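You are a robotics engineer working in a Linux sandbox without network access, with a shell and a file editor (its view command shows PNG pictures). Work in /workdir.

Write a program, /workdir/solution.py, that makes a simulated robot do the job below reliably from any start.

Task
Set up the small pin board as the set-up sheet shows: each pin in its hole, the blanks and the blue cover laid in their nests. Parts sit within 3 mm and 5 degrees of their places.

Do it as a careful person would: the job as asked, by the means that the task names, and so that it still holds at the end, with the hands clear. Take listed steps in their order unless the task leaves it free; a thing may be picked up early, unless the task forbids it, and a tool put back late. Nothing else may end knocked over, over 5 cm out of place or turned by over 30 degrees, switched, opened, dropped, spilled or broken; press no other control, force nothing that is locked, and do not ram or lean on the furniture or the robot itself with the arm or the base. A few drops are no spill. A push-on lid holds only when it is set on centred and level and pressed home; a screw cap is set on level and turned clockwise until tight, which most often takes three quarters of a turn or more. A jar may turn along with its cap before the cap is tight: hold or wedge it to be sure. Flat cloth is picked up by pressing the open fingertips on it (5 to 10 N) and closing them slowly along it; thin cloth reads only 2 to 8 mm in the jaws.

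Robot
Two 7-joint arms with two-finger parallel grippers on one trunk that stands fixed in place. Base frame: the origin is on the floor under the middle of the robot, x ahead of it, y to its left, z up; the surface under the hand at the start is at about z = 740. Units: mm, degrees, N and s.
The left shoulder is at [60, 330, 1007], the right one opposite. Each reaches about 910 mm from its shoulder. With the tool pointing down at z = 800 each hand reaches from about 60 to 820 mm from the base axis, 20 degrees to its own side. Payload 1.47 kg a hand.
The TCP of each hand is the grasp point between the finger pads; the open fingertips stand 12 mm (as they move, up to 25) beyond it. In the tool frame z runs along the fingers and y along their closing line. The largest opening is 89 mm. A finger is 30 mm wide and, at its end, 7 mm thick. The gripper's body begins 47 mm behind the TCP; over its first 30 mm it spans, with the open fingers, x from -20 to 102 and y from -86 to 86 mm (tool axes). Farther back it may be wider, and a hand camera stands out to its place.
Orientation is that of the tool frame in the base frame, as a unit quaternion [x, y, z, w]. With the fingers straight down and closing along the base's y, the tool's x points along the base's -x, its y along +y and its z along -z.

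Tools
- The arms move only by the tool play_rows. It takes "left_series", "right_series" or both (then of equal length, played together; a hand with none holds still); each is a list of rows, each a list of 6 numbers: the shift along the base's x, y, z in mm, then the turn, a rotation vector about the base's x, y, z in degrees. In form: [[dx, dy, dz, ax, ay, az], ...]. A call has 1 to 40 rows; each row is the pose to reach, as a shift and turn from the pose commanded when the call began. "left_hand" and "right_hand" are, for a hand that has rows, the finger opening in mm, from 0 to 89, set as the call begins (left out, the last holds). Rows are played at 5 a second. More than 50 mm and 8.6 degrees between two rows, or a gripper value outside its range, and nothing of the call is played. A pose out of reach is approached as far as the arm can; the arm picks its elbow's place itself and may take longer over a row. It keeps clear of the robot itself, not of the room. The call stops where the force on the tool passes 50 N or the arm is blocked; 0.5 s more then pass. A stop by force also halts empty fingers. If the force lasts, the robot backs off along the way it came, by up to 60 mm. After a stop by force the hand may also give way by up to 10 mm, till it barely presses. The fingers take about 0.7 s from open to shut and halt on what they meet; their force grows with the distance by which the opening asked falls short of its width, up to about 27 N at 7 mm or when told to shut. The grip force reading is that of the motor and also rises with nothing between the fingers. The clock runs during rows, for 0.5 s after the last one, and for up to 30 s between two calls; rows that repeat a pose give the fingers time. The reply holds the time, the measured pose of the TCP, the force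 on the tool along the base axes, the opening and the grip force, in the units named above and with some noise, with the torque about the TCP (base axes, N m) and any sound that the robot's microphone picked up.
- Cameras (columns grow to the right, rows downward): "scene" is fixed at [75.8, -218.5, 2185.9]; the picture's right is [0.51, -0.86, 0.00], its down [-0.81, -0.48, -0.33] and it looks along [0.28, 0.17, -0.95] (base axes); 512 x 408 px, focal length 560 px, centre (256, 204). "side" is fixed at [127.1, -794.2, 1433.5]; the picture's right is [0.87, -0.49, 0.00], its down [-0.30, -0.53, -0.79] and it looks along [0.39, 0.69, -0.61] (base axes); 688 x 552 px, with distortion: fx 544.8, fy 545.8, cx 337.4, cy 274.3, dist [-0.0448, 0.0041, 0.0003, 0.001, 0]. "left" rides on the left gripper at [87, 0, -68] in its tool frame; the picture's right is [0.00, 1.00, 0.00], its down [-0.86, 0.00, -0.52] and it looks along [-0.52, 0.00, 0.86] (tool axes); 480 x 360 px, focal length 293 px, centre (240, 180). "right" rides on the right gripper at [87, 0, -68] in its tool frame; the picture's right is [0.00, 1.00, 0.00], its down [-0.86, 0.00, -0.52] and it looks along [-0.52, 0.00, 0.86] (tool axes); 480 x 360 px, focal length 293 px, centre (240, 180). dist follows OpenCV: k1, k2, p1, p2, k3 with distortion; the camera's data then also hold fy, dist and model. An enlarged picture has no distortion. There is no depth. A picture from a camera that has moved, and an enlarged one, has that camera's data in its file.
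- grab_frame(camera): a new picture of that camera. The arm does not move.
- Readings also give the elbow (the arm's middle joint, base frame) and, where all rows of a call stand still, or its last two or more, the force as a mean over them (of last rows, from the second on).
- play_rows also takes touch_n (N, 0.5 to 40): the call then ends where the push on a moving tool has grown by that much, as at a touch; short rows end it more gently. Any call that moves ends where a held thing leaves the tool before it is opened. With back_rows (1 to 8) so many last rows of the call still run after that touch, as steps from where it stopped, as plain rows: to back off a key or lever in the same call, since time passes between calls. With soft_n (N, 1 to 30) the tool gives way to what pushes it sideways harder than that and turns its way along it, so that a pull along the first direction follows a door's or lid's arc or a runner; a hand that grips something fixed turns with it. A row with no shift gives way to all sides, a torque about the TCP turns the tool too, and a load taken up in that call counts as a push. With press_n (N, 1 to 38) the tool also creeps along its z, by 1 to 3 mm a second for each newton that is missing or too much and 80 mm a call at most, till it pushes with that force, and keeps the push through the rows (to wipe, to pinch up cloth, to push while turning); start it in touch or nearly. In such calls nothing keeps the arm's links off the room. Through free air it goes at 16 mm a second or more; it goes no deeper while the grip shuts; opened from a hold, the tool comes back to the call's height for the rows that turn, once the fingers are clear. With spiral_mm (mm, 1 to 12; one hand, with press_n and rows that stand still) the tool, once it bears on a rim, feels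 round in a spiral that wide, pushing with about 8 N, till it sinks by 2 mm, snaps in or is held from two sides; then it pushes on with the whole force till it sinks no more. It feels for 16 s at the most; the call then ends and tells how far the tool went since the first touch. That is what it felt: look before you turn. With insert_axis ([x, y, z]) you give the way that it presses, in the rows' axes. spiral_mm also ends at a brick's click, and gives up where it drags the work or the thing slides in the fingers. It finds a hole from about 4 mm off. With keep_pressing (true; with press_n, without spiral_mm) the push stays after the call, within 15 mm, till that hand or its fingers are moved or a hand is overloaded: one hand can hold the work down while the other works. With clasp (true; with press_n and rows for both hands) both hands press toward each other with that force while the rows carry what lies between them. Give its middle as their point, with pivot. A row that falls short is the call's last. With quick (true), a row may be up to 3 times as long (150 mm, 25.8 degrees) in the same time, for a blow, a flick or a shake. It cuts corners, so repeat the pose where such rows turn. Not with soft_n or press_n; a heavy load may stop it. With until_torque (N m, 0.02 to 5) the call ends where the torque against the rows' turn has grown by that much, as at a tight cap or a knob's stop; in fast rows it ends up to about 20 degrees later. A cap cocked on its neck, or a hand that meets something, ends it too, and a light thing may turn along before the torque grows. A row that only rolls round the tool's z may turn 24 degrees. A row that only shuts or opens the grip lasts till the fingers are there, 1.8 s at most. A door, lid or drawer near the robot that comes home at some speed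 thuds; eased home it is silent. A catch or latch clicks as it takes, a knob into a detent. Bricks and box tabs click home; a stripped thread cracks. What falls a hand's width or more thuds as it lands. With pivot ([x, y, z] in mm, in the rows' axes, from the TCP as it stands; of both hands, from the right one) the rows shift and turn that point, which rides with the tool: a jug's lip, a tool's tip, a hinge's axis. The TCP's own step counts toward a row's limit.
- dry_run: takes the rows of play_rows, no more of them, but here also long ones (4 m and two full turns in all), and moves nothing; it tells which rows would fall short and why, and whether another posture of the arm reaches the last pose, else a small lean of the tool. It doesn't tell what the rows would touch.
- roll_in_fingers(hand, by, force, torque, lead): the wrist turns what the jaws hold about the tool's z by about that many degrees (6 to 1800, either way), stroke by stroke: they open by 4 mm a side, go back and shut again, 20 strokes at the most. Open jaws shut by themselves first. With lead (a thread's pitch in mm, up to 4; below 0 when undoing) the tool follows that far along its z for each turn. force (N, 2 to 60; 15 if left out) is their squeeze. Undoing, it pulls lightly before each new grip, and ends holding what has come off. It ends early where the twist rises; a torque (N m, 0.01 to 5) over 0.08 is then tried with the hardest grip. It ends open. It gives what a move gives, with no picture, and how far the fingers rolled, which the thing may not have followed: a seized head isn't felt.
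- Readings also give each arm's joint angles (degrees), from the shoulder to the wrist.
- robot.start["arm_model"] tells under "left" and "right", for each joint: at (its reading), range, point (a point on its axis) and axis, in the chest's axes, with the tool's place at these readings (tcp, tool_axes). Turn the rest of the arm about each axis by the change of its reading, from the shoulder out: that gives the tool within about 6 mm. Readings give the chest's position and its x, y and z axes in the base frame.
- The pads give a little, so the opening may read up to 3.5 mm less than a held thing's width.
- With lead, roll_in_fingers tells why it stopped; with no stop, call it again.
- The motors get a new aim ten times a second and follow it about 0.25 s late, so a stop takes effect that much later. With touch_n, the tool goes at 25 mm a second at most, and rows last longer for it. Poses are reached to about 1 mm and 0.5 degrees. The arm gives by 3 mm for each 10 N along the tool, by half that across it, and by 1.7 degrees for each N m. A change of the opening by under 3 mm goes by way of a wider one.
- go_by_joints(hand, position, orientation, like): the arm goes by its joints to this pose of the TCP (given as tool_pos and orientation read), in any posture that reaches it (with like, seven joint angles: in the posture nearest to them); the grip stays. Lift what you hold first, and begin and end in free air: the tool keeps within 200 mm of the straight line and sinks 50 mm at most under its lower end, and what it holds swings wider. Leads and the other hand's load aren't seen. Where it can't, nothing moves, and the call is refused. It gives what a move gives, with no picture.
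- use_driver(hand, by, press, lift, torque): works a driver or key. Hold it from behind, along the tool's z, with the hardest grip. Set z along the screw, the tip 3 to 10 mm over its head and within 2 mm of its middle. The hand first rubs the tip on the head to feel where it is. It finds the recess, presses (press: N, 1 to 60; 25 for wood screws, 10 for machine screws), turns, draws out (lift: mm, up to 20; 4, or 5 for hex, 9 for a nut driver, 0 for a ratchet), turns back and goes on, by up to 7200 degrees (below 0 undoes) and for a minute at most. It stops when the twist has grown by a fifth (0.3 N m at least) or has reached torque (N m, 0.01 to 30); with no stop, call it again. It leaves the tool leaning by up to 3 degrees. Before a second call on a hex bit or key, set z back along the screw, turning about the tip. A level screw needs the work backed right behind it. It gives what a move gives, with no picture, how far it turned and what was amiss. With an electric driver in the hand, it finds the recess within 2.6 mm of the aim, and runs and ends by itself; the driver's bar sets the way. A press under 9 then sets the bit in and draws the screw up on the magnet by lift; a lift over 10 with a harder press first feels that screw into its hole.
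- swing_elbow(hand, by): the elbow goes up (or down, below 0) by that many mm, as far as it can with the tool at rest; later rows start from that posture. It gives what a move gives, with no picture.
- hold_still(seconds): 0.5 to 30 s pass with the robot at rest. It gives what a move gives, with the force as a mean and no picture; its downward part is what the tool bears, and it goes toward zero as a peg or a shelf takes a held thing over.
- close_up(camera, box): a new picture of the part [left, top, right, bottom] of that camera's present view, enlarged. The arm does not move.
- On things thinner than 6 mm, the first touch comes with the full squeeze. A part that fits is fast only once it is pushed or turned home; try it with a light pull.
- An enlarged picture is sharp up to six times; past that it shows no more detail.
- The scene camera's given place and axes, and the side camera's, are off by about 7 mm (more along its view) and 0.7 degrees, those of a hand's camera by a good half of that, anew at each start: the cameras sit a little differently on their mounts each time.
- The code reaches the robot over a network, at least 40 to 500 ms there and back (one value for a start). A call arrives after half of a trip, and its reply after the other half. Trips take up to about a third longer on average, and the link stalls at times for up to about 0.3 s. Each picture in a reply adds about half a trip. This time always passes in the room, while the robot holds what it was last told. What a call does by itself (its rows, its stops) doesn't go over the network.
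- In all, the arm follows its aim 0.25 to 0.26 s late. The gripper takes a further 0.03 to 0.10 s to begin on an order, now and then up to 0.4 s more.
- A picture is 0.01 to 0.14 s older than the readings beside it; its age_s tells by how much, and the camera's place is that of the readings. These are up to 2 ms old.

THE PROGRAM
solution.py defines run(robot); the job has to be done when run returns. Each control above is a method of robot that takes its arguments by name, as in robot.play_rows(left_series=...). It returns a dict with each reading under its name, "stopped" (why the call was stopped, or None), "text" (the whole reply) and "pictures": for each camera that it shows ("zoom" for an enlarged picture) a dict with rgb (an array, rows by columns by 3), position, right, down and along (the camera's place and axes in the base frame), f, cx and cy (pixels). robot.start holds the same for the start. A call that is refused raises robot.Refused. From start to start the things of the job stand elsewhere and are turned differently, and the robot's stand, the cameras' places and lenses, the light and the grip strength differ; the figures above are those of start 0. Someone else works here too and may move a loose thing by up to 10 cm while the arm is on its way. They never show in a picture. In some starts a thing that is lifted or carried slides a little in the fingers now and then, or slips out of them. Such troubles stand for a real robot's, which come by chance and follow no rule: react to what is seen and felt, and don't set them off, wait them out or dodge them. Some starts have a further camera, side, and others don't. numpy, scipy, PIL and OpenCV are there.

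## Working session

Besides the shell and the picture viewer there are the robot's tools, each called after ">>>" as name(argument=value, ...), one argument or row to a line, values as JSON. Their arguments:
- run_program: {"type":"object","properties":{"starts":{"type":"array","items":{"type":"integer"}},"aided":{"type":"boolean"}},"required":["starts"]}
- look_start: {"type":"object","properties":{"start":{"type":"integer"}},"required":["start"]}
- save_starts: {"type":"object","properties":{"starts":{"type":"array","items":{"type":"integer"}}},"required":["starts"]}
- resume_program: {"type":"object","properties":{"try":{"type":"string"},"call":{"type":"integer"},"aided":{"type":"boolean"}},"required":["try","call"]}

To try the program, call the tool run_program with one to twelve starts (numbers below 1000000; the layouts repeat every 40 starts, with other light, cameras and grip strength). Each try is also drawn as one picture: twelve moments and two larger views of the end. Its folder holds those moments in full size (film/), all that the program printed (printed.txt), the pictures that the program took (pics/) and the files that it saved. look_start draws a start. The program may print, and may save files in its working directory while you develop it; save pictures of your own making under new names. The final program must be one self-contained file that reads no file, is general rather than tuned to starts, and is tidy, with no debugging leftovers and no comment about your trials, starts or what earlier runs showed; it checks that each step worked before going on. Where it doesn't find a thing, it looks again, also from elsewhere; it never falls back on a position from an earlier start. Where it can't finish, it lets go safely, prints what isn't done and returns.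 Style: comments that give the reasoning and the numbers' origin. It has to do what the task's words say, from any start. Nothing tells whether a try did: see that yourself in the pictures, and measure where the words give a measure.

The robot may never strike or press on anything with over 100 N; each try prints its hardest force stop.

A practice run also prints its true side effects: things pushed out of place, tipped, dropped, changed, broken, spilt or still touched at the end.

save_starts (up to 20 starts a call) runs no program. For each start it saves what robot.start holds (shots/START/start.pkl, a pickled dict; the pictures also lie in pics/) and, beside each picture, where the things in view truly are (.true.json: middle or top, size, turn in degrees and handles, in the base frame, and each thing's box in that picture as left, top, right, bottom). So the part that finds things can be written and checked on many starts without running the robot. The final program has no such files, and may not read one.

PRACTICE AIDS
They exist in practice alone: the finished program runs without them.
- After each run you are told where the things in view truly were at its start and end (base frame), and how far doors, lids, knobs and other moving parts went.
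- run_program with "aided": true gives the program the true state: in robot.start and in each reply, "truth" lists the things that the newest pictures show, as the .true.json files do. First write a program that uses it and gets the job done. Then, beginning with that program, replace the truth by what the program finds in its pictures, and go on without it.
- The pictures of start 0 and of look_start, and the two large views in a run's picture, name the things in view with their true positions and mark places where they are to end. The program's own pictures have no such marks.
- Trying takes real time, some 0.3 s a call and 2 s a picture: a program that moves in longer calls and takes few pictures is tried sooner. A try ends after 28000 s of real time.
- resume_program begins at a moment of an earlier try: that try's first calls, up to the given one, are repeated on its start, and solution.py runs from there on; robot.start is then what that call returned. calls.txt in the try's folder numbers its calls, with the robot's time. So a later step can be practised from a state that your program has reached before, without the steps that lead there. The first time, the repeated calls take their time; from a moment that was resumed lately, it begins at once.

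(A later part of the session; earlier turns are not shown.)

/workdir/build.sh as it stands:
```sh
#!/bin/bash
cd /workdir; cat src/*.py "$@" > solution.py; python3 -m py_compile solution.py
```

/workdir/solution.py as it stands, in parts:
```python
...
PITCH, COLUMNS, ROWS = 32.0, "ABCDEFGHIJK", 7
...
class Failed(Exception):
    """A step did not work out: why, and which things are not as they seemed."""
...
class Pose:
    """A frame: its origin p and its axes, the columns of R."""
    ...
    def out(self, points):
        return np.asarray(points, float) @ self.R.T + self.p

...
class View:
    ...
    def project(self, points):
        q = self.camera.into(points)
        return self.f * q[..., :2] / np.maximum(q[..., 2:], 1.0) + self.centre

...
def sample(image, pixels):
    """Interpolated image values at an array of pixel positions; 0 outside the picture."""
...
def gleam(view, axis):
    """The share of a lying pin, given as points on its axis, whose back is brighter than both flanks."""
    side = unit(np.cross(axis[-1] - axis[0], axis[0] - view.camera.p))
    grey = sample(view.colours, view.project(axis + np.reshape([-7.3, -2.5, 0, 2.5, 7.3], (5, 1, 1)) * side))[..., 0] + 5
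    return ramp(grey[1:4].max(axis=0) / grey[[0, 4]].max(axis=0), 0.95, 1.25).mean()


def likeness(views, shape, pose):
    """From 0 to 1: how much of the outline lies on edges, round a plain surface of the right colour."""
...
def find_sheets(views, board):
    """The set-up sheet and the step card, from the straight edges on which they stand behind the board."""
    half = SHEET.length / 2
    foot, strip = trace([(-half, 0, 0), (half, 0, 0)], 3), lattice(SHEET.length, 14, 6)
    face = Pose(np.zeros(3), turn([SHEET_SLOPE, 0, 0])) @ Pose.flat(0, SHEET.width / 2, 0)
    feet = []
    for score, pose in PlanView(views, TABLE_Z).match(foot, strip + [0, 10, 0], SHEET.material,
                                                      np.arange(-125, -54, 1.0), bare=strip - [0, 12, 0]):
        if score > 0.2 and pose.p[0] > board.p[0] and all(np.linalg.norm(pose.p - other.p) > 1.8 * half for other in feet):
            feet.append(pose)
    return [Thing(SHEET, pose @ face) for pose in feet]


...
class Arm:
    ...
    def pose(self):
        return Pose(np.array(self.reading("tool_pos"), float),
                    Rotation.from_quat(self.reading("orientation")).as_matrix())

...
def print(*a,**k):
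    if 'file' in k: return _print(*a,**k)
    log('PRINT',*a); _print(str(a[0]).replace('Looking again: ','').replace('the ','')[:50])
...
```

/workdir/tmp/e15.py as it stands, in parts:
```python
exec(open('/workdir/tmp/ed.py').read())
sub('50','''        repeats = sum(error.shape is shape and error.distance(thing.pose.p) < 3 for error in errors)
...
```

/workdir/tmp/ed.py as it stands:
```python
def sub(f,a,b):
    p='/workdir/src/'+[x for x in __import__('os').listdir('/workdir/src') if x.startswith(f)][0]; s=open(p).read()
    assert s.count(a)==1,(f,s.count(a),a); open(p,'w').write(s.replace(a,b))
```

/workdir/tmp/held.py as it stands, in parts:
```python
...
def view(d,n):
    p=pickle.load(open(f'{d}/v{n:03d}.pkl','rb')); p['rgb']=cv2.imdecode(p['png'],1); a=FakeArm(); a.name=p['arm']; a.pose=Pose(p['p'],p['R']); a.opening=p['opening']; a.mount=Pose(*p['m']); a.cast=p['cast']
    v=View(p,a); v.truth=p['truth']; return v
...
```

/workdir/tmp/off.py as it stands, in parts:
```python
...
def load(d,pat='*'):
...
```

```bash
cd /workdir && cat src/70_plan.py
```

```text
# ---------------------------------------------------------------------------
# Planning: how to take a thing so that it can also be set down
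# ---------------------------------------------------------------------------

@dataclass(eq=False)
class Place:
    """Where a thing is to go."""
    name: str
    shape: object
    pose: Pose
    entry: float = BOARD_Z                   # below this height it is between pins or in a hole
    leeway: np.ndarray = (0.0, 0.0, 0.0)     # it comes down this far off the pins


def pin_place(board, hole):
    return Place(f"pin in {hole}", PIN, Pose.flat(*board.out(HOLES[hole])[:2], SEAT_Z - PIN.tip))


PIN_HOLES = "A6 B7 D7  G6 H7 J7  A2 B3 D3  G2 J2".split()


def places_on(board):
    """All that the set-up sheet asks for, in the order of the step card."""
    pin_tops = SEAT_Z + PIN_LENGTH

    def nest(shape, end_pin, side_pin, layer=0):
        # The part lies with its left end against one pin and its far side against two.
        middle = (HOLES[end_pin][0] + PIN_RADIUS + shape.length / 2,
                  HOLES[side_pin][1] - PIN_RADIUS - shape.width / 2, shape.height * (layer + 1))
        return Place(f"{'second ' * layer}{shape.name}", shape, board @ Pose.flat(*middle),
                     pin_tops, board.R @ [2.2, -3.5, 0.0])

    over_pins = board @ Pose.flat(*(HOLES["G2"] + HOLES["J2"]) / 2 + UP * PIERCED.height)
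    return [*(pin_place(board, hole) for hole in PIN_HOLES),
            nest(STRIP, "A6", "B7"), nest(STRIP, "A6", "B7", layer=1),
            nest(NOTCHED, "G6", "H7"), nest(NOTCHED, "G6", "H7", layer=1),
            Place(PIERCED.name, PIERCED, over_pins, pin_tops),
            nest(COVER, "A2", "B3")]


def lies_flush(thing, others):
    """Whether this is a blank with no room under its edges."""
    edges = thing.pose.out([[0, y * thing.shape.width / 2, -9] for y in (1.2, -1.2)])
    return thing.shape not in (PIN, COVER) and clearance(edges, others) < 0


def lies_under(thing, other):
    """Whether a part has another lying across it. Of the two, the lower one shows less well."""
    return (thing.shape in PARTS and other.shape in PARTS and thing.merit < min(other.merit, UNCOVERED)
            and np.mean(other.distance(thing.hull) < 2.5) > 0.1)


def pinch(point, axes, depth, width):
    """The tool pose whose pads close on point, with their lowest corner depth below it."""
    sine, cosine = -axes[2, 0], -axes[2, 2]
    # A tilted pad dips in with one corner; point is to be in the middle of what it covers.
    x = np.sign(sine) * max(PAD_HALF_WIDTH - max(depth, 2) / 2 / max(abs(sine), 1e-6), 0)
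    z = tip_reach(width) - (depth - (PAD_HALF_WIDTH - abs(x)) * abs(sine)) / cosine
    return Pose(point - axes @ [x, 0, z], axes)


def grasps(thing, others):
    """The tool poses that take a thing, as (cost, key, pose). Grasps with one key hold it alike."""
    shape, pose = thing.shape, thing.pose
    if shape is not PIN:
        # On a rib a blank can be gripped 7 mm deep. On a flat surface only the pads' corners get down
        # to it, as the fingertips stand out beyond the pads; and corners hold it only near its middle.
        if lies_flush(thing, others):
            depth, leans, offsets = -0.5, (15, -15, 30, -30), (0, 5, -5)
        else:
            depth, leans, offsets = 7.0, (0, 15, -15, 30, -30), (0, 25, -25, 42, -42)
        for spin, lean, x in product((0, 180), leans, offsets):
            middle = pose.out([x, 0, -shape.height / 2])
            yield (abs(lean) / 12 + abs(x) / 10, (spin, lean, x),
                   pinch(middle, pose.R @ pointing_down(spin, lean), depth, shape.width))
        return
    for spin, lean in product(range(0, 360, 15 if pose.tilt < 8 else 180), range(-105, 106, 15)):
        axes = pose.R @ pointing_down(spin, lean)
        if axes[2, 2] > -0.48:          # over 61 degrees from straight down
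            continue
        if pose.tilt < 70 and abs(lean) <= 45:      # by the head, with the pads over its top 25 mm
            yield (lean / 22) ** 2, (lean,), Pose(pose.out(UP * (PIN.top - 15)) - 15 * axes[:, 2], axes)
        if pose.tilt > 45:                          # across the body, 1.5 mm clear of what it lies on
            for z in (15, 21, 5, -7):
                yield abs(z - 15) / 15, (lean, z), pinch(pose.out(UP * z), axes, PIN_RADIUS - 1.5, PIN.width)


def crowding(points, things):
    """0 with 12 mm to spare, up to 4 for each thing that is nearer, infinite under 1 mm."""
    middle = points.mean(axis=0)
    radius = np.linalg.norm(points - middle, axis=1).max() + 12
    gaps = np.array([thing.distance(points).min() for thing in things if thing.distance(middle) < radius])
    if (gaps < 1).any() or points[:, 2].min() < TABLE_Z + 1:
        return np.inf
    return 4 * np.sum(ramp(gaps, 12, 0) ** 2)


def openings(shape):
    """Finger openings to go down with, as (cost, opening): less room needs a better aim."""
    return [(cost, shape.width + 2 * room) for cost, room in ((0, 9), (0.6, 5.5), (2, 3))]


def has_room(thing, others):
    """Whether the hand can take a thing without coming very near another."""
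    hand = hand_points(thing.shape.width + 11)
    return any(crowding(pick.out(hand), others) < 4 for _, _, pick in grasps(thing, others))


def letting_go(shape):
    return shape.width + 10


def touch_down(tool, place):
    """The tool's pose when letting go. Fingers that reach below a blank stop 1.5 mm short of what
    it is to lie on: resting on another blank, they would drag that along as they open."""
    pad = tool.out(corners(finger_boxes(place.shape.width)[0]))
    floor = max(place.pose.out(place.shape.hull)[:, 2].min(), BOARD_Z)
    return tool.shifted(UP * max(floor + 1.5 - pad[:, 2].min(), 0))


# Costs add up strain, crowding and slant. Standing up a pin that lies in the open costs about 6.
EASY = 10.0


@dataclass(eq=False)
class Transfer:
    cost: float
    arm: Arm
    opening: float
    pick: Pose
    put: Pose
    place: Place
    goal: Pose      # the place's pose, or one that looks the same


def transfers(thing, places, arms, others, limit=np.inf):
    """The ways to bring a thing to one of the places at a cost under the limit, best first."""
    shape = thing.shape
    spins = [Pose.flat(0, 0, 0, spin) for spin in range(0, 360, 15 if shape is PIN else shape.symmetry)]
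    # At its place, the hand does come down on the board, and beside the first blank of a stack.
    beside = [other for other in others if shape is PIN or other.shape is not BOARD]

    def best(options, further_cost, most):
        """The cheapest of (cost, ...) options; the slow further cost is worked out only where it matters."""
        choice = (most,)
        for cost, *option in sorted(options, key=lambda option: option[0]):
            if cost >= choice[0]:
                break
            choice = min(choice, (cost + further_cost(*option), *option), key=lambda option: option[0])
        return choice

    def turning(a, b):
        return np.linalg.norm(turn_of(a.R @ b.R.T)) / 400

    def room_to_pick(pick, opening):
        return crowding(pick.out(hand_points(opening)), others)

    def room_to_put(put, place, goal):
        if abs(put.R[2, 1]) > 0.2 or put.axis[2] > -0.48:
            return np.inf
        return crowding(put.out(hand_points(letting_go(shape))), beside)

    alike = {}
    for cost, key, pick in grasps(thing, others):
        alike.setdefault(key, []).append((cost, pick))
    ways = []
    for arm, picks in product(arms, alike.values()):
        pick_cost, *taking = best([(cost + arm.strain(pick) + turning(arm.pose, pick) + narrow, pick, opening)
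                                   for cost, pick in picks for narrow, opening in openings(shape)],
                                  room_to_pick, limit)
        if not taking:
            continue
        pick, opening = taking
        puts = []
        for place, spin in product(places, spins):
            goal = place.pose @ spin
            put = touch_down(goal @ thing.pose.inverse() @ pick, place)
            puts.append((arm.strain(put) + turning(pick, put) + 3 * (1 + put.axis[2]), put, place, goal))
        put_cost, *putting = best(puts, room_to_put, limit - pick_cost)
        if putting:
            ways.append(Transfer(pick_cost + put_cost, arm, opening, pick, *putting))
    return sorted(ways, key=lambda way: way.cost)


def roomy_holes(board, arms, others):
    """The board's spare holes, those first that both arms reach and that have room round them."""
    loose = [other for other in others if other.shape not in (BOARD, BLOCK)]

    def awkwardness(hole):
        spot = board.out(HOLES[hole] + UP * 5)
        strains = [arm.strain(Pose(spot + UP * 45, pointing_down(bearing(spot - arm.shoulder)))) for arm in arms]
        return np.minimum(strains, 6).sum() + 20 * ramp(min(other.distance(spot) for other in loose), 80, 0) ** 2

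    return sorted((hole for hole in HOLES if hole not in PIN_HOLES), key=awkwardness)


def detours(pin, board, arms, others):
    """Groups of places from which a pin can go on to its hole, if one grasp cannot get it there.

    A spare hole passes it to the other arm. A lying pin that the hand cannot take at a slant,
    as it must to stand it up, is first laid on the open board.
    """
    holes = roomy_holes(board, arms, others)
    spares = [pin_place(board, hole) for hole in holes[:6:2]]
    yield spares
    if pin.pose.tilt > 8:
        for hole, yaw in product(holes[:6:2], (90, 270, 180, 0)):
            laid = Thing(PIN, pin_pose(board.out(HOLES[hole] * 0.84 + UP * PIN_RADIUS), heading(yaw)))
            if transfers(laid, spares[:1], arms, others, EASY - 2):
                yield [Place("pin laid on the board", PIN, laid.pose)]


def overlaps(thing, shift, others):
    """How deep a sliding thing runs into each of the others, at seven points of its way."""
    # Raised by half a blank's thickness, the hull is clear of the ground and meets other blanks.
    hull = thing.hull + UP
    return np.array([[max(-other.distance(hull + part).min(), 0) for other in others]
                     for part in np.linspace(0, shift, 7)])


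def strokes(thing, drafts, arms, others):
    """Strokes of the shut fingers on top of a thing, as (arm, tool pose at the first touch, shift), best first.

    drafts are (cost, point to touch, shift, bearing of the fingers' width).
    """
    ways = []
    for (cost, point, shift, yaw), arm, spin in product(drafts, arms, (0, 180)):
        touch = Pose(point + UP * tip_reach(0), pointing_down(yaw + spin))
        cost += arm.strain(touch) + 3 * sum(unit(shift) @ way > 0.9 for way in thing.stuck)
        if cost == np.inf:
            continue
        # Pressed where it overhangs the board, a part would tip.
        ground = np.r_[point[:2], min(thing.hull[:, 2].min(), BOARD_Z) - 9] + np.linspace(0, shift, 7)
        if thing.pose.tilt > 0.1 or all(clearance(spot[None], others) < -8 for spot in ground):
            ways.append((cost + crowding(touch.out(hand_points(0)) + 2 * UP, others) / 4, arm, touch, shift))
    return [way[1:] for way in sorted(ways, key=lambda way: way[0]) if way[0] < np.inf]


def shoves(thing, arms, others):
    """Strokes that bring a thing into the open, where it lies too near another to be gripped."""
    shape, pose = thing.shape, thing.pose
    lengthwise = pose.R @ shape.long_axis
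    top = pose.p + UP * (PIN_RADIUS if shape is PIN else 0)
    freed = thing if shape is PIN else Thing(shape, Pose.flat(*pose.p, pose.yaw))
    _, _, grasp = min(grasps(freed, others), key=lambda grasp: grasp[0] + 100 * grasp[2].axis[2])
    hand = grasp.out(hand_points(shape.width + 7))
    slack = 2.0 if pose.tilt > 0.1 else 0.7         # how well the pose is known
    drafts = []
    for angle, distance in product(range(0, 360, 90 if shape is PIN else 45), (6, 10, 15, 22, 32, 45, 65, 90)):
        way = heading(bearing(lengthwise) + angle)
        depths = overlaps(thing, way * distance, others)
        if max((depths - depths[0]).max(), depths[-1].max()) > slack:
            continue
        cost = crowding(hand + way * distance, others) + distance / 8
        if shape is PIN and angle % 180:
            # A pin rolls half as far as the fingers go, and only as long as it stays under their tips.
            drafts += [(cost - lead / 3, top - way * lead, 2 * way * min(distance, lead + 13), bearing(way))
                       for lead in (12, 6, 0, -3, -6, -9)]
        else:       # drawn by its front end, a part keeps its course best
            drafts += [(cost, top + lead * (way @ lengthwise) * lengthwise, way * distance, bearing(way))
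                       for lead in ((0,) if shape is PIN or angle % 180 else (35, 0))]
    return strokes(thing, drafts, arms, others)


def nudges(part, place, arms, others):
    """Strokes that slide a part home from close by, where the pins leave no room to grip it.

    They go a little too far, so that the pins turn the part square.
    """
    shift = (place.pose.p - part.pose.p) * [1, 1, 0]
    depths = overlaps(Thing(part.shape, Pose(part.pose.p, place.pose.R)), shift + 0.4 * place.leeway, others)
    askew = max(abs(wrap(part.pose.yaw - place.pose.yaw, part.shape.symmetry)), 2 * part.pose.tilt)
    if np.linalg.norm(shift) > 60 or askew > 12 or (depths - depths[0]).max() > 0.7 or len(part.stuck) > 1:
        return []
    return strokes(part, [(0, part.pose.p, shift - 0.4 * place.leeway, place.pose.yaw + 90)], arms, others)
```

```bash
cd /workdir && cat src/80_job.py
```

```text
# ---------------------------------------------------------------------------
# Doing the job
# ---------------------------------------------------------------------------

class Job:
    # Where each hand looks from, on its own side: x, y and the lean that points its camera down.
    # Nearly every spot of the table then shows in two pictures or more.
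    STATIONS = [(550, y, 33) for y in (520, 370, 220, 70)] + [(360, y, 12) for y in (70, 220, 370, 520)]
    # Strips come before notched blanks, whose outline they nearly contain.
    STOCK = {PIERCED: 1, STRIP: 2, NOTCHED: 2, COVER: 1, PIN: 11}
    # The task allows 3 mm and 5 degrees; the rest is left for the error of measuring.
    OFF_MM, OFF_DEGREES = 2.2, 3.0
    MOST_STEPS, MOST_SETBACKS = 70, 16      # the job takes 17 steps and a few detours

    def __init__(self, robot):
        self.robot, readings = robot, dict(robot.start)
        self.arms = [Arm(robot, name, readings) for name in ("right", "left")]
        self.at_work = list(self.arms)      # the arms that are not parked
        self.board, self.places = None, []
        self.fixtures, self.things, self.errors = [], [], []

    def besides(self, thing):
        return self.fixtures + [other for other in self.things if other is not thing]

    # Getting about ---------------------------------------------------------

    def work_with(self, arm):
        """One arm works at a time, while the other is parked."""
        for other in self.at_work[::-1]:
            if other is not arm:
                self.park(other)
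        self.at_work = [arm] if arm else []

    def park(self, arm):
        if arm.can_follow([self.aloft(arm.pose), arm.parked]):
            self.travel(arm, arm.parked)
        else:       # a joint's limit bars the straight way; the way by joints may dip by 50 mm
            arm.move(self.aloft(arm.pose.shifted(-UP * 70)).shifted(UP * 70))
        arm.straighten()

    def aloft(self, pose, load=None):
        """The pose, raised till the hand and its load pass over everything."""
        points = hand_points(60)[::4]
        points = pose.out(np.r_[points, load.hull] if load else points)
        rise = max(SAFE_Z - points[:, 2].min(), 0)
        while clearance(points + UP * rise, self.besides(None)) < 15:
            rise += 10
        return pose.shifted(UP * rise)

    def travel(self, arm, *goals, opening=None):
        """Go straight up, then over the goals.

        Loads go at about 70 mm/s: a pin that slips out at that speed has too little energy to topple.
        """
        aloft = partial(self.aloft, load=arm.load)
        if aloft(arm.pose).p[2] > arm.pose.p[2] + 5:
            arm.move(aloft(arm.pose), pace=0.4)
        waypoints = map(aloft, arm.path(list(map(aloft, goals)), pace=1.7))
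        arm.move(*waypoints, pace=0.38 if arm.load else 1.0, opening=opening)

    def lane(self, arm, goal):
        """Waypoints along rows 4 and 5, which have no pins for a part to fall on, as far as they are in easy reach."""
        first, last = self.board.into([arm.pose.p, goal.p])
        ends = np.clip([first[0], last[0]], -BOARD.length / 2 - 40, BOARD.length / 2 + 40)
        poses = [Pose(self.board.out([x, PITCH / 2, last[2]]), goal.R) for x in np.linspace(*ends, int(np.ptp(ends) / 60))]
        return [pose for pose in poses if arm.strain(pose) < arm.strain(goal) + 1]

    def reaches(self, arm, *stops):
        """Ask the robot whether the arm can go down to each (pose, load) in turn."""
        self.work_with(arm)
        goals = [self.aloft(arm.pose)]
        for pose, load in stops:
            goals += [self.aloft(pose, load), pose, self.aloft(pose, stops[-1][1])]
        return arm.can_follow(goals)

    # Looking ---------------------------------------------------------------

    def tour(self, arm, variant):
        """Pictures of an arm's half of the table; each variant looks from other places."""
        self.work_with(arm)
        dx, dy, z, yaw = [(0, 0, 1025, 0), (-20, 50, 1050, 20), (20, -50, 1040, -20)][variant % 3]
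        views = []
        for x, y, lean in self.STATIONS:
            station = Pose(np.array([x + dx, y * arm.side + dy, z]), pointing_down(yaw, lean))
            self.travel(arm, station, opening=0)        # shut, the fingers hide least
            views.append(arm.look())
        return views

    def spot_board(self, arm, variant):
        self.work_with(arm)
        arm.mount = arm.given_mount
        for x, y in np.roll([(480, -80), (420, -170), (540, 0)], variant, axis=0):
            self.travel(arm, Pose(np.array([x, y, 1070.0]), pointing_down(0, 24)), opening=0)
            board = find_board(arm.look())
            if board:
                return board
        raise Failed("the board is not to be seen")

    def get_to_know_the_bench(self, variant):
        """Find the board, calibrate both cameras on it, and find everything else."""
        for arm in self.at_work:
            arm.unwind()
        self.work_with(None)
        views, board = [], self.spot_board(self.arms[0], variant)
        for arm in self.arms:
            views += self.tour(arm, variant)
            for yaw in np.array([45, -45, -135]) * arm.side:
                self.travel(arm, Pose(board.p + [-20, 70 * arm.side, 140], pointing_down(yaw, 5)))
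                views.append(arm.look())
            board = calibrate(views, board)
            arm.cast = colour_cast([view for view in views if view.arm is arm], board)
        self.board, self.places = board, places_on(board)
        self.fixtures = [Thing(BOARD, board), *find_sheets(views, board)]
        self.fixtures += search(views, BLOCK, 1, self.fixtures)
        self.take_stock(views)
        self.fixtures += [Thing(RIB, thing.pose.shifted(-UP * thing.shape.height)) for thing in self.things
                          if thing.shape in (STRIP, NOTCHED, PIERCED) and clearance(thing.hull, self.fixtures[:1]) > 1]

    def survey(self, variant):
        self.work_with(None)
        self.take_stock([view for arm in self.arms for view in self.tour(arm, variant)])

    def take_stock(self, views, within=3.0):
        """Keep the things that are still where they were, and search for the others."""
        def still_there(thing):
            covered = clearance(thing.pose.p[None] + UP, self.besides(thing)) < 0
            if covered or sum(view.shows(thing.hull).mean() for view in views) < 1.5:
                return True         # too little is seen of its place to say otherwise
            seen = Thing(thing.shape, fit(views, thing.shape, thing.pose, LEVEL))
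            thing.merit = likeness(views, seen.shape, seen.pose)
            return (np.linalg.norm(seen.hull - thing.hull, axis=1).max() < within
                    and thing.merit > (DOUBTFUL if thing.shape is PIN else LIKELY))

        def missing(shape):
            return self.STOCK[shape] - sum(thing.shape is shape for thing in self.things)

        gone = [thing for thing in self.things if not still_there(thing)]
        self.things = [thing for thing in self.things if thing not in gone]
        for shape in self.STOCK:
            self.things += search(views, shape, missing(shape), self.besides(None), self.errors)
        for thing in gone:      # a part that is nowhere else is under the one that has fallen on its place
            if missing(thing.shape) and any(lies_under(thing, other) for other in self.things):
                self.things.append(thing)

    def inspect(self, arm, thing, shift=np.zeros(3)):
        """Look at a thing from above it and bring its pose up to date. It may have gone as far as shift."""
        def look():
            view = arm.look(np.r_[thing.hull, thing.hull + shift])
            view.screens += [pin.hull for pin in self.besides(thing) if pin.shape is PIN and pin.pose.tilt < 8]
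            return view

        shape, pose, views = thing.shape, thing.pose, [look()]
        guesses = [pose.shifted(part) for part in np.linspace(0, shift, int(np.linalg.norm(shift) / 5) + 1)]
        if shape is PIN and pose.tilt > 30:     # from afar, a fallen pin's head is not always told from its spigot
            guesses.append(pin_pose(pose.p, -pose.axis))
        if rest(shape, pose):                   # at a known height, one picture tells where it is
            fits = [settle(views, shape, guess) for guess in guesses]
            if shape is not PIN and thing.merit > UNCOVERED:        # had it slid, a blank beneath would pass for it
                around = [pose @ Pose.flat(x, y, 0) for x, y in product(range(-20, 21, 10), (-10, 0, 10))]
                fits += [other for other in map(partial(settle, views, shape), around) if other.merit > UNCOVERED]
        else:
            sideways = arm.pose.R[:, 1] * np.sign(arm.pose.R[:, 1] @ (self.board.p - arm.pose.p))
            self.travel(arm, arm.pose.shifted(70 * sideways), opening=0)
            views.append(look())
            fits = [relocate(views, locate(views, shape, guess)) for guess in guesses]
        seen = max(fits, key=lambda fitted: fitted.merit)
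        if seen.merit < (DOUBTFUL if shape is PIN else LIKELY):
            raise Failed(f"the {shape.name} is not where it was", thing)
        thing.pose, thing.merit = seen.pose, seen.merit

    @staticmethod
    def measure_load(arm):
        """See how the load sits: it may have slid or turned between the pads, but not across them."""
        load = arm.load
        view = arm.look(arm.pose.out(load.hull))
        expected = view.tool @ load.pose
        slides = [(x, 0, 0) for x in (0, 4, -4, 8, -8)] + [(0, 0, z) for z in (-5, 5, 10, 15)]
        poses = [fit([view], load.shape, view.tool @ load.pose.shifted(slide), (6, 0.6, 6, 0.6, 3, 0.6), view.tool.R)
                 for slide in slides]
        # A slide along the line of sight hardly shows, so of like fits the nearer is taken.
        seen = max(poses, key=lambda pose: likeness([view], load.shape, pose) - np.linalg.norm(pose.p - expected.p) / 100)
        load.merit = likeness([view], load.shape, seen)
        if load.merit < DOUBTFUL:
            raise Failed(f"the {load.shape.name} does not sit right in the fingers")
        load.pose = view.tool.inverse() @ seen

    # Handling --------------------------------------------------------------

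    def pick_up(self, thing, way):
        """Look again and grip, unless the thing, seen from close by, needs another grasp."""
        arm, in_hand = way.arm, way.pick.inverse() @ thing.pose
        self.travel(arm, way.pick.shifted(UP * 60), opening=80)
        self.inspect(arm, thing)
        pick = thing.pose @ in_hand.inverse()
        turned = np.linalg.norm(turn_of(pick.R @ way.pick.R.T))
        if turned > 30 or clearance(pick.out(hand_points(way.opening)), self.besides(thing)) < 0:
            return
        hover = 1.5 * lies_flush(thing, self.besides(thing))        # the last of the way is then felt
        self.travel(arm, pick, opening=way.opening)
        arm.align(self.aloft(pick), within=1.5)
        arm.lower(pick.shifted(UP * hover))
        arm.align(pick.shifted(UP * hover), within=0.9)
        if hover:
            arm.bear_evenly(hover + 4)
        arm.grip(thing, in_hand)

    def set_down(self, way):
        """Carry the load over its place, measure it, and let it down till it is borne."""
        arm, place, load = way.arm, way.place, way.arm.load
        depth = place.entry - way.goal.out(load.shape.hull)[:, 2].min()

        def home():
            return touch_down(way.goal @ load.pose.inverse(), place)

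        def above_entry(gap):
            return (way.goal @ load.pose.inverse()).shifted(UP * (depth + gap) + place.leeway)

        def is_home():
            # A pin on a hole's rim is 14 mm too high, a part on the pins more.
            return arm.pose.p[2] < home().p[2] + 5

        self.travel(arm, *([] if load.shape is PIN else self.lane(arm, above_entry(22))), above_entry(22))
        arm.lower(above_entry(22))
        self.measure_load(arm)
        if clearance(home().out(hand_points(load.shape.width)), self.besides(None)) < -0.5:
            raise Failed(f"the {load.shape.name} has slid too far to be set down")
        if np.any(place.leeway):
            # Come down clear of the pins, then go up to them, short of a hair.
            arm.align(above_entry(5), within=1.0)
            arm.lower(home().shifted(UP * 5 + place.leeway))
            self.measure_load(arm)
            arm.align(home().shifted(UP * 3 + 0.12 * place.leeway))
            if load.shape is COVER:     # its far end is out of the picture, so the pin there is felt for
                arm.press(1.5, 1.5, way=-place.pose.R[:, 0])
                arm.press(3, 3)
            else:                       # let go while pressed to a pin, a blank would spring back
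                arm.align(home().shifted(0.12 * place.leeway))
        else:
            arm.align(above_entry(5))
            arm.press(8 if load.shape is PIN and depth > 5 else 4, depth + 5)
            if not is_home():
                arm.press(10, 6, spiral_mm=4)
        if not is_home():
            raise Failed(f"the {place.name} did not go home")

    def transfer(self, thing, way):
        arm = way.arm
        self.pick_up(thing, way)
        if not arm.load:
            return
        taken_at = arm.pose
        self.things.remove(thing)
        try:
            self.set_down(way)
        except Failed:
            if arm.load:        # put it back rather than drop it
                self.travel(arm, taken_at)
                arm.lower(taken_at.shifted(UP * 12))
                arm.align(taken_at.shifted(UP * 12), within=0.9)
                arm.press(4, 14)
            # What slipped right over its place may well have landed in it.
            if arm.load or np.linalg.norm((arm.pose.p - way.put.p)[:2]) > 8:
                raise
        arm.set_fingers(letting_go(thing.shape))
        thing.pose, thing.moves = way.place.pose, thing.moves + 1
        self.things.append(thing)
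        self.travel(arm, arm.pose.shifted(UP * 60))
        arm.set_fingers(80)
        self.inspect(arm, thing)
        if thing.merit < LIKELY:
            raise Failed(f"the {way.place.name} does not look right", thing)

    def shove(self, thing, arm, touch, shift):
        self.travel(arm, touch.shifted(UP * 60), opening=80)
        before = thing.pose
        self.inspect(arm, thing)
        touch = thing.pose @ before.inverse() @ touch
        self.travel(arm, touch, opening=0)
        arm.lower(touch.shifted(UP * 8))
        arm.align(touch.shifted(UP * 8))
        arm.press(5, 8)
        arm.play(arm.path([arm.pose.shifted(shift)], pace=0.08), press_n=5, touch_n=12)
        self.travel(arm, arm.pose.shifted(UP * 60))
        arm.set_fingers(80)
        before = thing.pose
        self.inspect(arm, thing, shift)
        if (thing.pose.p - before.p) @ unit(shift) < max(0.2 * np.linalg.norm(shift), 1):
            thing.stuck += (unit(shift),)

    def let_go(self):
        """Open the fingers where they are, and lift them clear."""
        for arm in self.at_work:
            arm.set_fingers(min(arm.opening + 10, 89))
            arm.move(self.aloft(arm.pose), pace=0.3)

    # The course of the job -------------------------------------------------

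    def sort_out(self):
        """The places that are still empty, and the things that are not in a place."""
        def sits_in(thing, place):
            off = place.pose.inverse() @ thing.pose
            turned = 0 if thing.shape is PIN else abs(wrap(off.yaw, thing.shape.symmetry))
            return (thing.shape is place.shape and np.linalg.norm(off.p[:2]) < self.OFF_MM
                    and abs(off.p[2]) < 2.5 and max(turned, off.tilt) < self.OFF_DEGREES)

        empty, loose = [], list(self.things)
        for place in self.places:
            thing = next((thing for thing in loose if sits_in(thing, place)), None)
            if thing:
                loose.remove(thing)
            else:
                empty.append(place)
        return empty, loose

    def options(self, place, loose):
        """What can be done toward filling a place, best first, as (arm, stops on its way, action)."""
        def priority(thing):
            distance = np.linalg.norm(thing.pose.p - place.pose.p)
            if thing.shape is not PIN or distance < 45:
                return distance - 10000
            # Most pins lie on the left, so those that the right arm reaches are kept for the right
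            # half of the board. Standing pins go first, to make room round fallen ones.
            right_half = np.sign(self.board.into(place.pose.p)[0])
            return right_half * np.linalg.norm(thing.pose.p - self.arms[0].shoulder) + 1000 * (thing.pose.tilt > 8)

        def moving(thing, places, limit=np.inf):
            loose_others = [other for other in loose if other is not thing]
            places = [each for each in places if clearance(each.pose.out(each.shape.hull), loose_others) > 1]
            for way in transfers(thing, places, self.arms, self.besides(thing), limit)[:6]:
                load = Thing(thing.shape, way.pick.inverse() @ thing.pose)
                yield way.arm, [(way.pick, None), (way.put, load)], partial(self.transfer, thing, way)

        def sliding(thing, ways):
            for arm, touch, shift in ways[:4]:
                yield arm, [(touch, None)], partial(self.shove, thing, arm, touch, shift)

        def by_detour(pin, limit=np.inf):
            if pin.moves < (2 if limit == EASY else 5):     # more would be going round in circles
                for places in detours(pin, self.board, self.arms, self.besides(pin)):
                    yield from moving(pin, places, limit)

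        wanted = sorted((thing for thing in loose if thing.shape is place.shape), key=priority)
        on_top = [other for other in loose if any(lies_under(thing, other) for thing in wanted)]
        candidates = [thing for thing in wanted if not any(lies_under(thing, other) for other in on_top)]
        pins = [thing for thing in candidates if thing.shape is PIN]
        # A fallen pin needs much room. It goes as soon as it has that, as pins set later may hem it in.
        for pin in pins:
            if pin.pose.tilt > 8 and has_room(pin, self.besides(pin)):
                yield from moving(pin, [place], EASY)
                yield from by_detour(pin, EASY)
        for thing in candidates:
            if np.any(place.leeway):
                yield from sliding(thing, nudges(thing, place, self.arms, self.besides(thing)))
            yield from moving(thing, [place])
        for pin in pins:
            yield from by_detour(pin)
        for thing in on_top + candidates:
            if thing.shape is not PIN or thing.pose.tilt > 70:
                yield from sliding(thing, shoves(thing, self.arms, self.besides(thing)))

    def advance(self, place, loose):
        for arm, stops, action in self.options(place, loose):
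            if self.reaches(arm, *stops):
                return action()
        raise Failed(f"no way found to place the {place.name}", *(thing for thing in loose if thing.shape is place.shape))

    def check_the_board(self):
        """Look the whole board over, as later steps may have disturbed earlier ones."""
        arm, views = self.at_work[0], []
        for x, y in ((-70, 100), (10, 100), (10, -50), (-70, -50)):
            self.travel(arm, Pose(self.board.p + [x, y * arm.side, 200], pointing_down(0, 24)), opening=0)
            views.append(arm.look())
        self.take_stock(views, within=1.8)      # two pixels from this height

    def run(self):
        setbacks, unsure = 0, True
        for _ in range(self.MOST_STEPS):
            try:
                if unsure:
                    self.let_go()
                    (self.survey if self.board else self.get_to_know_the_bench)(setbacks)
                    unsure = False
                empty, loose = self.sort_out()
                if empty:
                    self.advance(empty[0], loose)
                    continue
                self.check_the_board()
                if not self.sort_out()[0]:
                    break
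            except (Failed, self.robot.Refused) as setback:
                print(f"Looking again: {setback}")
                setbacks, unsure = setbacks + 1, True
                self.errors += getattr(setback, "mistaken", ())
                self.things = [thing for thing in self.things if thing not in self.errors]
                if setbacks > self.MOST_SETBACKS:
                    break
        try:
            self.let_go()
            self.work_with(None)
        except (Failed, self.robot.Refused) as setback:
            print(f"Could not park the arms: {setback}")
        undone = [place.name for place in self.sort_out()[0]] if self.board else ["everything; no board found"]
        print("Not done: " + ", ".join(undone) if undone else "The board is set up.")


def run(robot):
    Job(robot).run()
```

```bash
cd /workdir && cp -r src tmp/src_ctx8 && python3 - <<'E'
exec(open('tmp/ed.py').read())
sub('50',"""    grey = sample(view.colours, view.project(axis + np.reshape([-7.3, -2.5, 0, 2.5, 7.3], (5, 1, 1)) * side))[..., 0] + 5
""","""    stripes = axis + np.reshape([-7.3, -2.5, 0, 2.5, 7.3], (5, 1, 1)) * side
    grey = sample(view.colours, view.project(stripes))[..., 0] + 5
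""")
sub('50',"""        if score > 0.2 and pose.p[0] > board.p[0] and all(np.linalg.norm(pose.p - other.p) > 1.8 * half for other in feet):
""","""        apart = all(np.linalg.norm(pose.p - other.p) > 1.8 * half for other in feet)
        if score > 0.2 and pose.p[0] > board.p[0] and apart:
""")
sub('80',"""        poses = [Pose(self.board.out([x, PITCH / 2, last[2]]), goal.R) for x in np.linspace(*ends, int(np.ptp(ends) / 60))]
""","""        poses = [Pose(self.board.out([x, PITCH / 2, last[2]]), goal.R)
                 for x in np.linspace(*ends, int(np.ptp(ends) / 60))]
""")
sub('80',"""        seen = max(poses, key=lambda pose: likeness([view], load.shape, pose) - np.linalg.norm(pose.p - expected.p) / 100)
""","""        seen = max(poses, key=lambda pose: (likeness([view], load.shape, pose)
                                            - np.linalg.norm(pose.p - expected.p) / 100))
""")
E
./build.sh && awk 'length>120' solution.py | wc -l; python3 - <<'E'
import ast,re
s=open('/workdir/solution.py').read(); t=ast.parse(s)
names=set()
for n in ast.walk(t):
    if isinstance(n,(ast.Import,ast.ImportFrom)):
        for a in n.names: names.add(a.asname or a.name)
    if isinstance(n,(ast.FunctionDef,ast.ClassDef)): names.add(n.name)
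    if isinstance(n,ast.Name) and isinstance(n.ctx,ast.Store): names.add(n.id)
print('used once:',[n for n in names if len(re.findall(r'\b'+n+r'\b',s))<2])
print(re.findall(r'.*(?:truth|open\(|pickle|imwrite|aided).*',s))
E
wc -l solution.py; md5sum solution.py
```

```text
1
used once: ['__matmul__']
[]
1718 solution.py
ee1921a8b43998773e4e50642eb86a4f  solution.py
```

```bash
cd /workdir && awk 'length>120' solution.py; python3 - <<'E'
exec(open('tmp/ed.py').read())
sub('80',"""        raise Failed(f"no way found to place the {place.name}", *(thing for thing in loose if thing.shape is place.shape))
""","""        raise Failed(f"no way found to place the {place.name}",
                     *(thing for thing in loose if thing.shape is place.shape))
""")
E
./build.sh; awk 'length>120' solution.py | wc -l; md5sum solution.py
```

```text
        raise Failed(f"no way found to place the {place.name}", *(thing for thing in loose if thing.shape is place.shape))
0
b88f276c7daea505a8126aaaf2023714  solution.py
```

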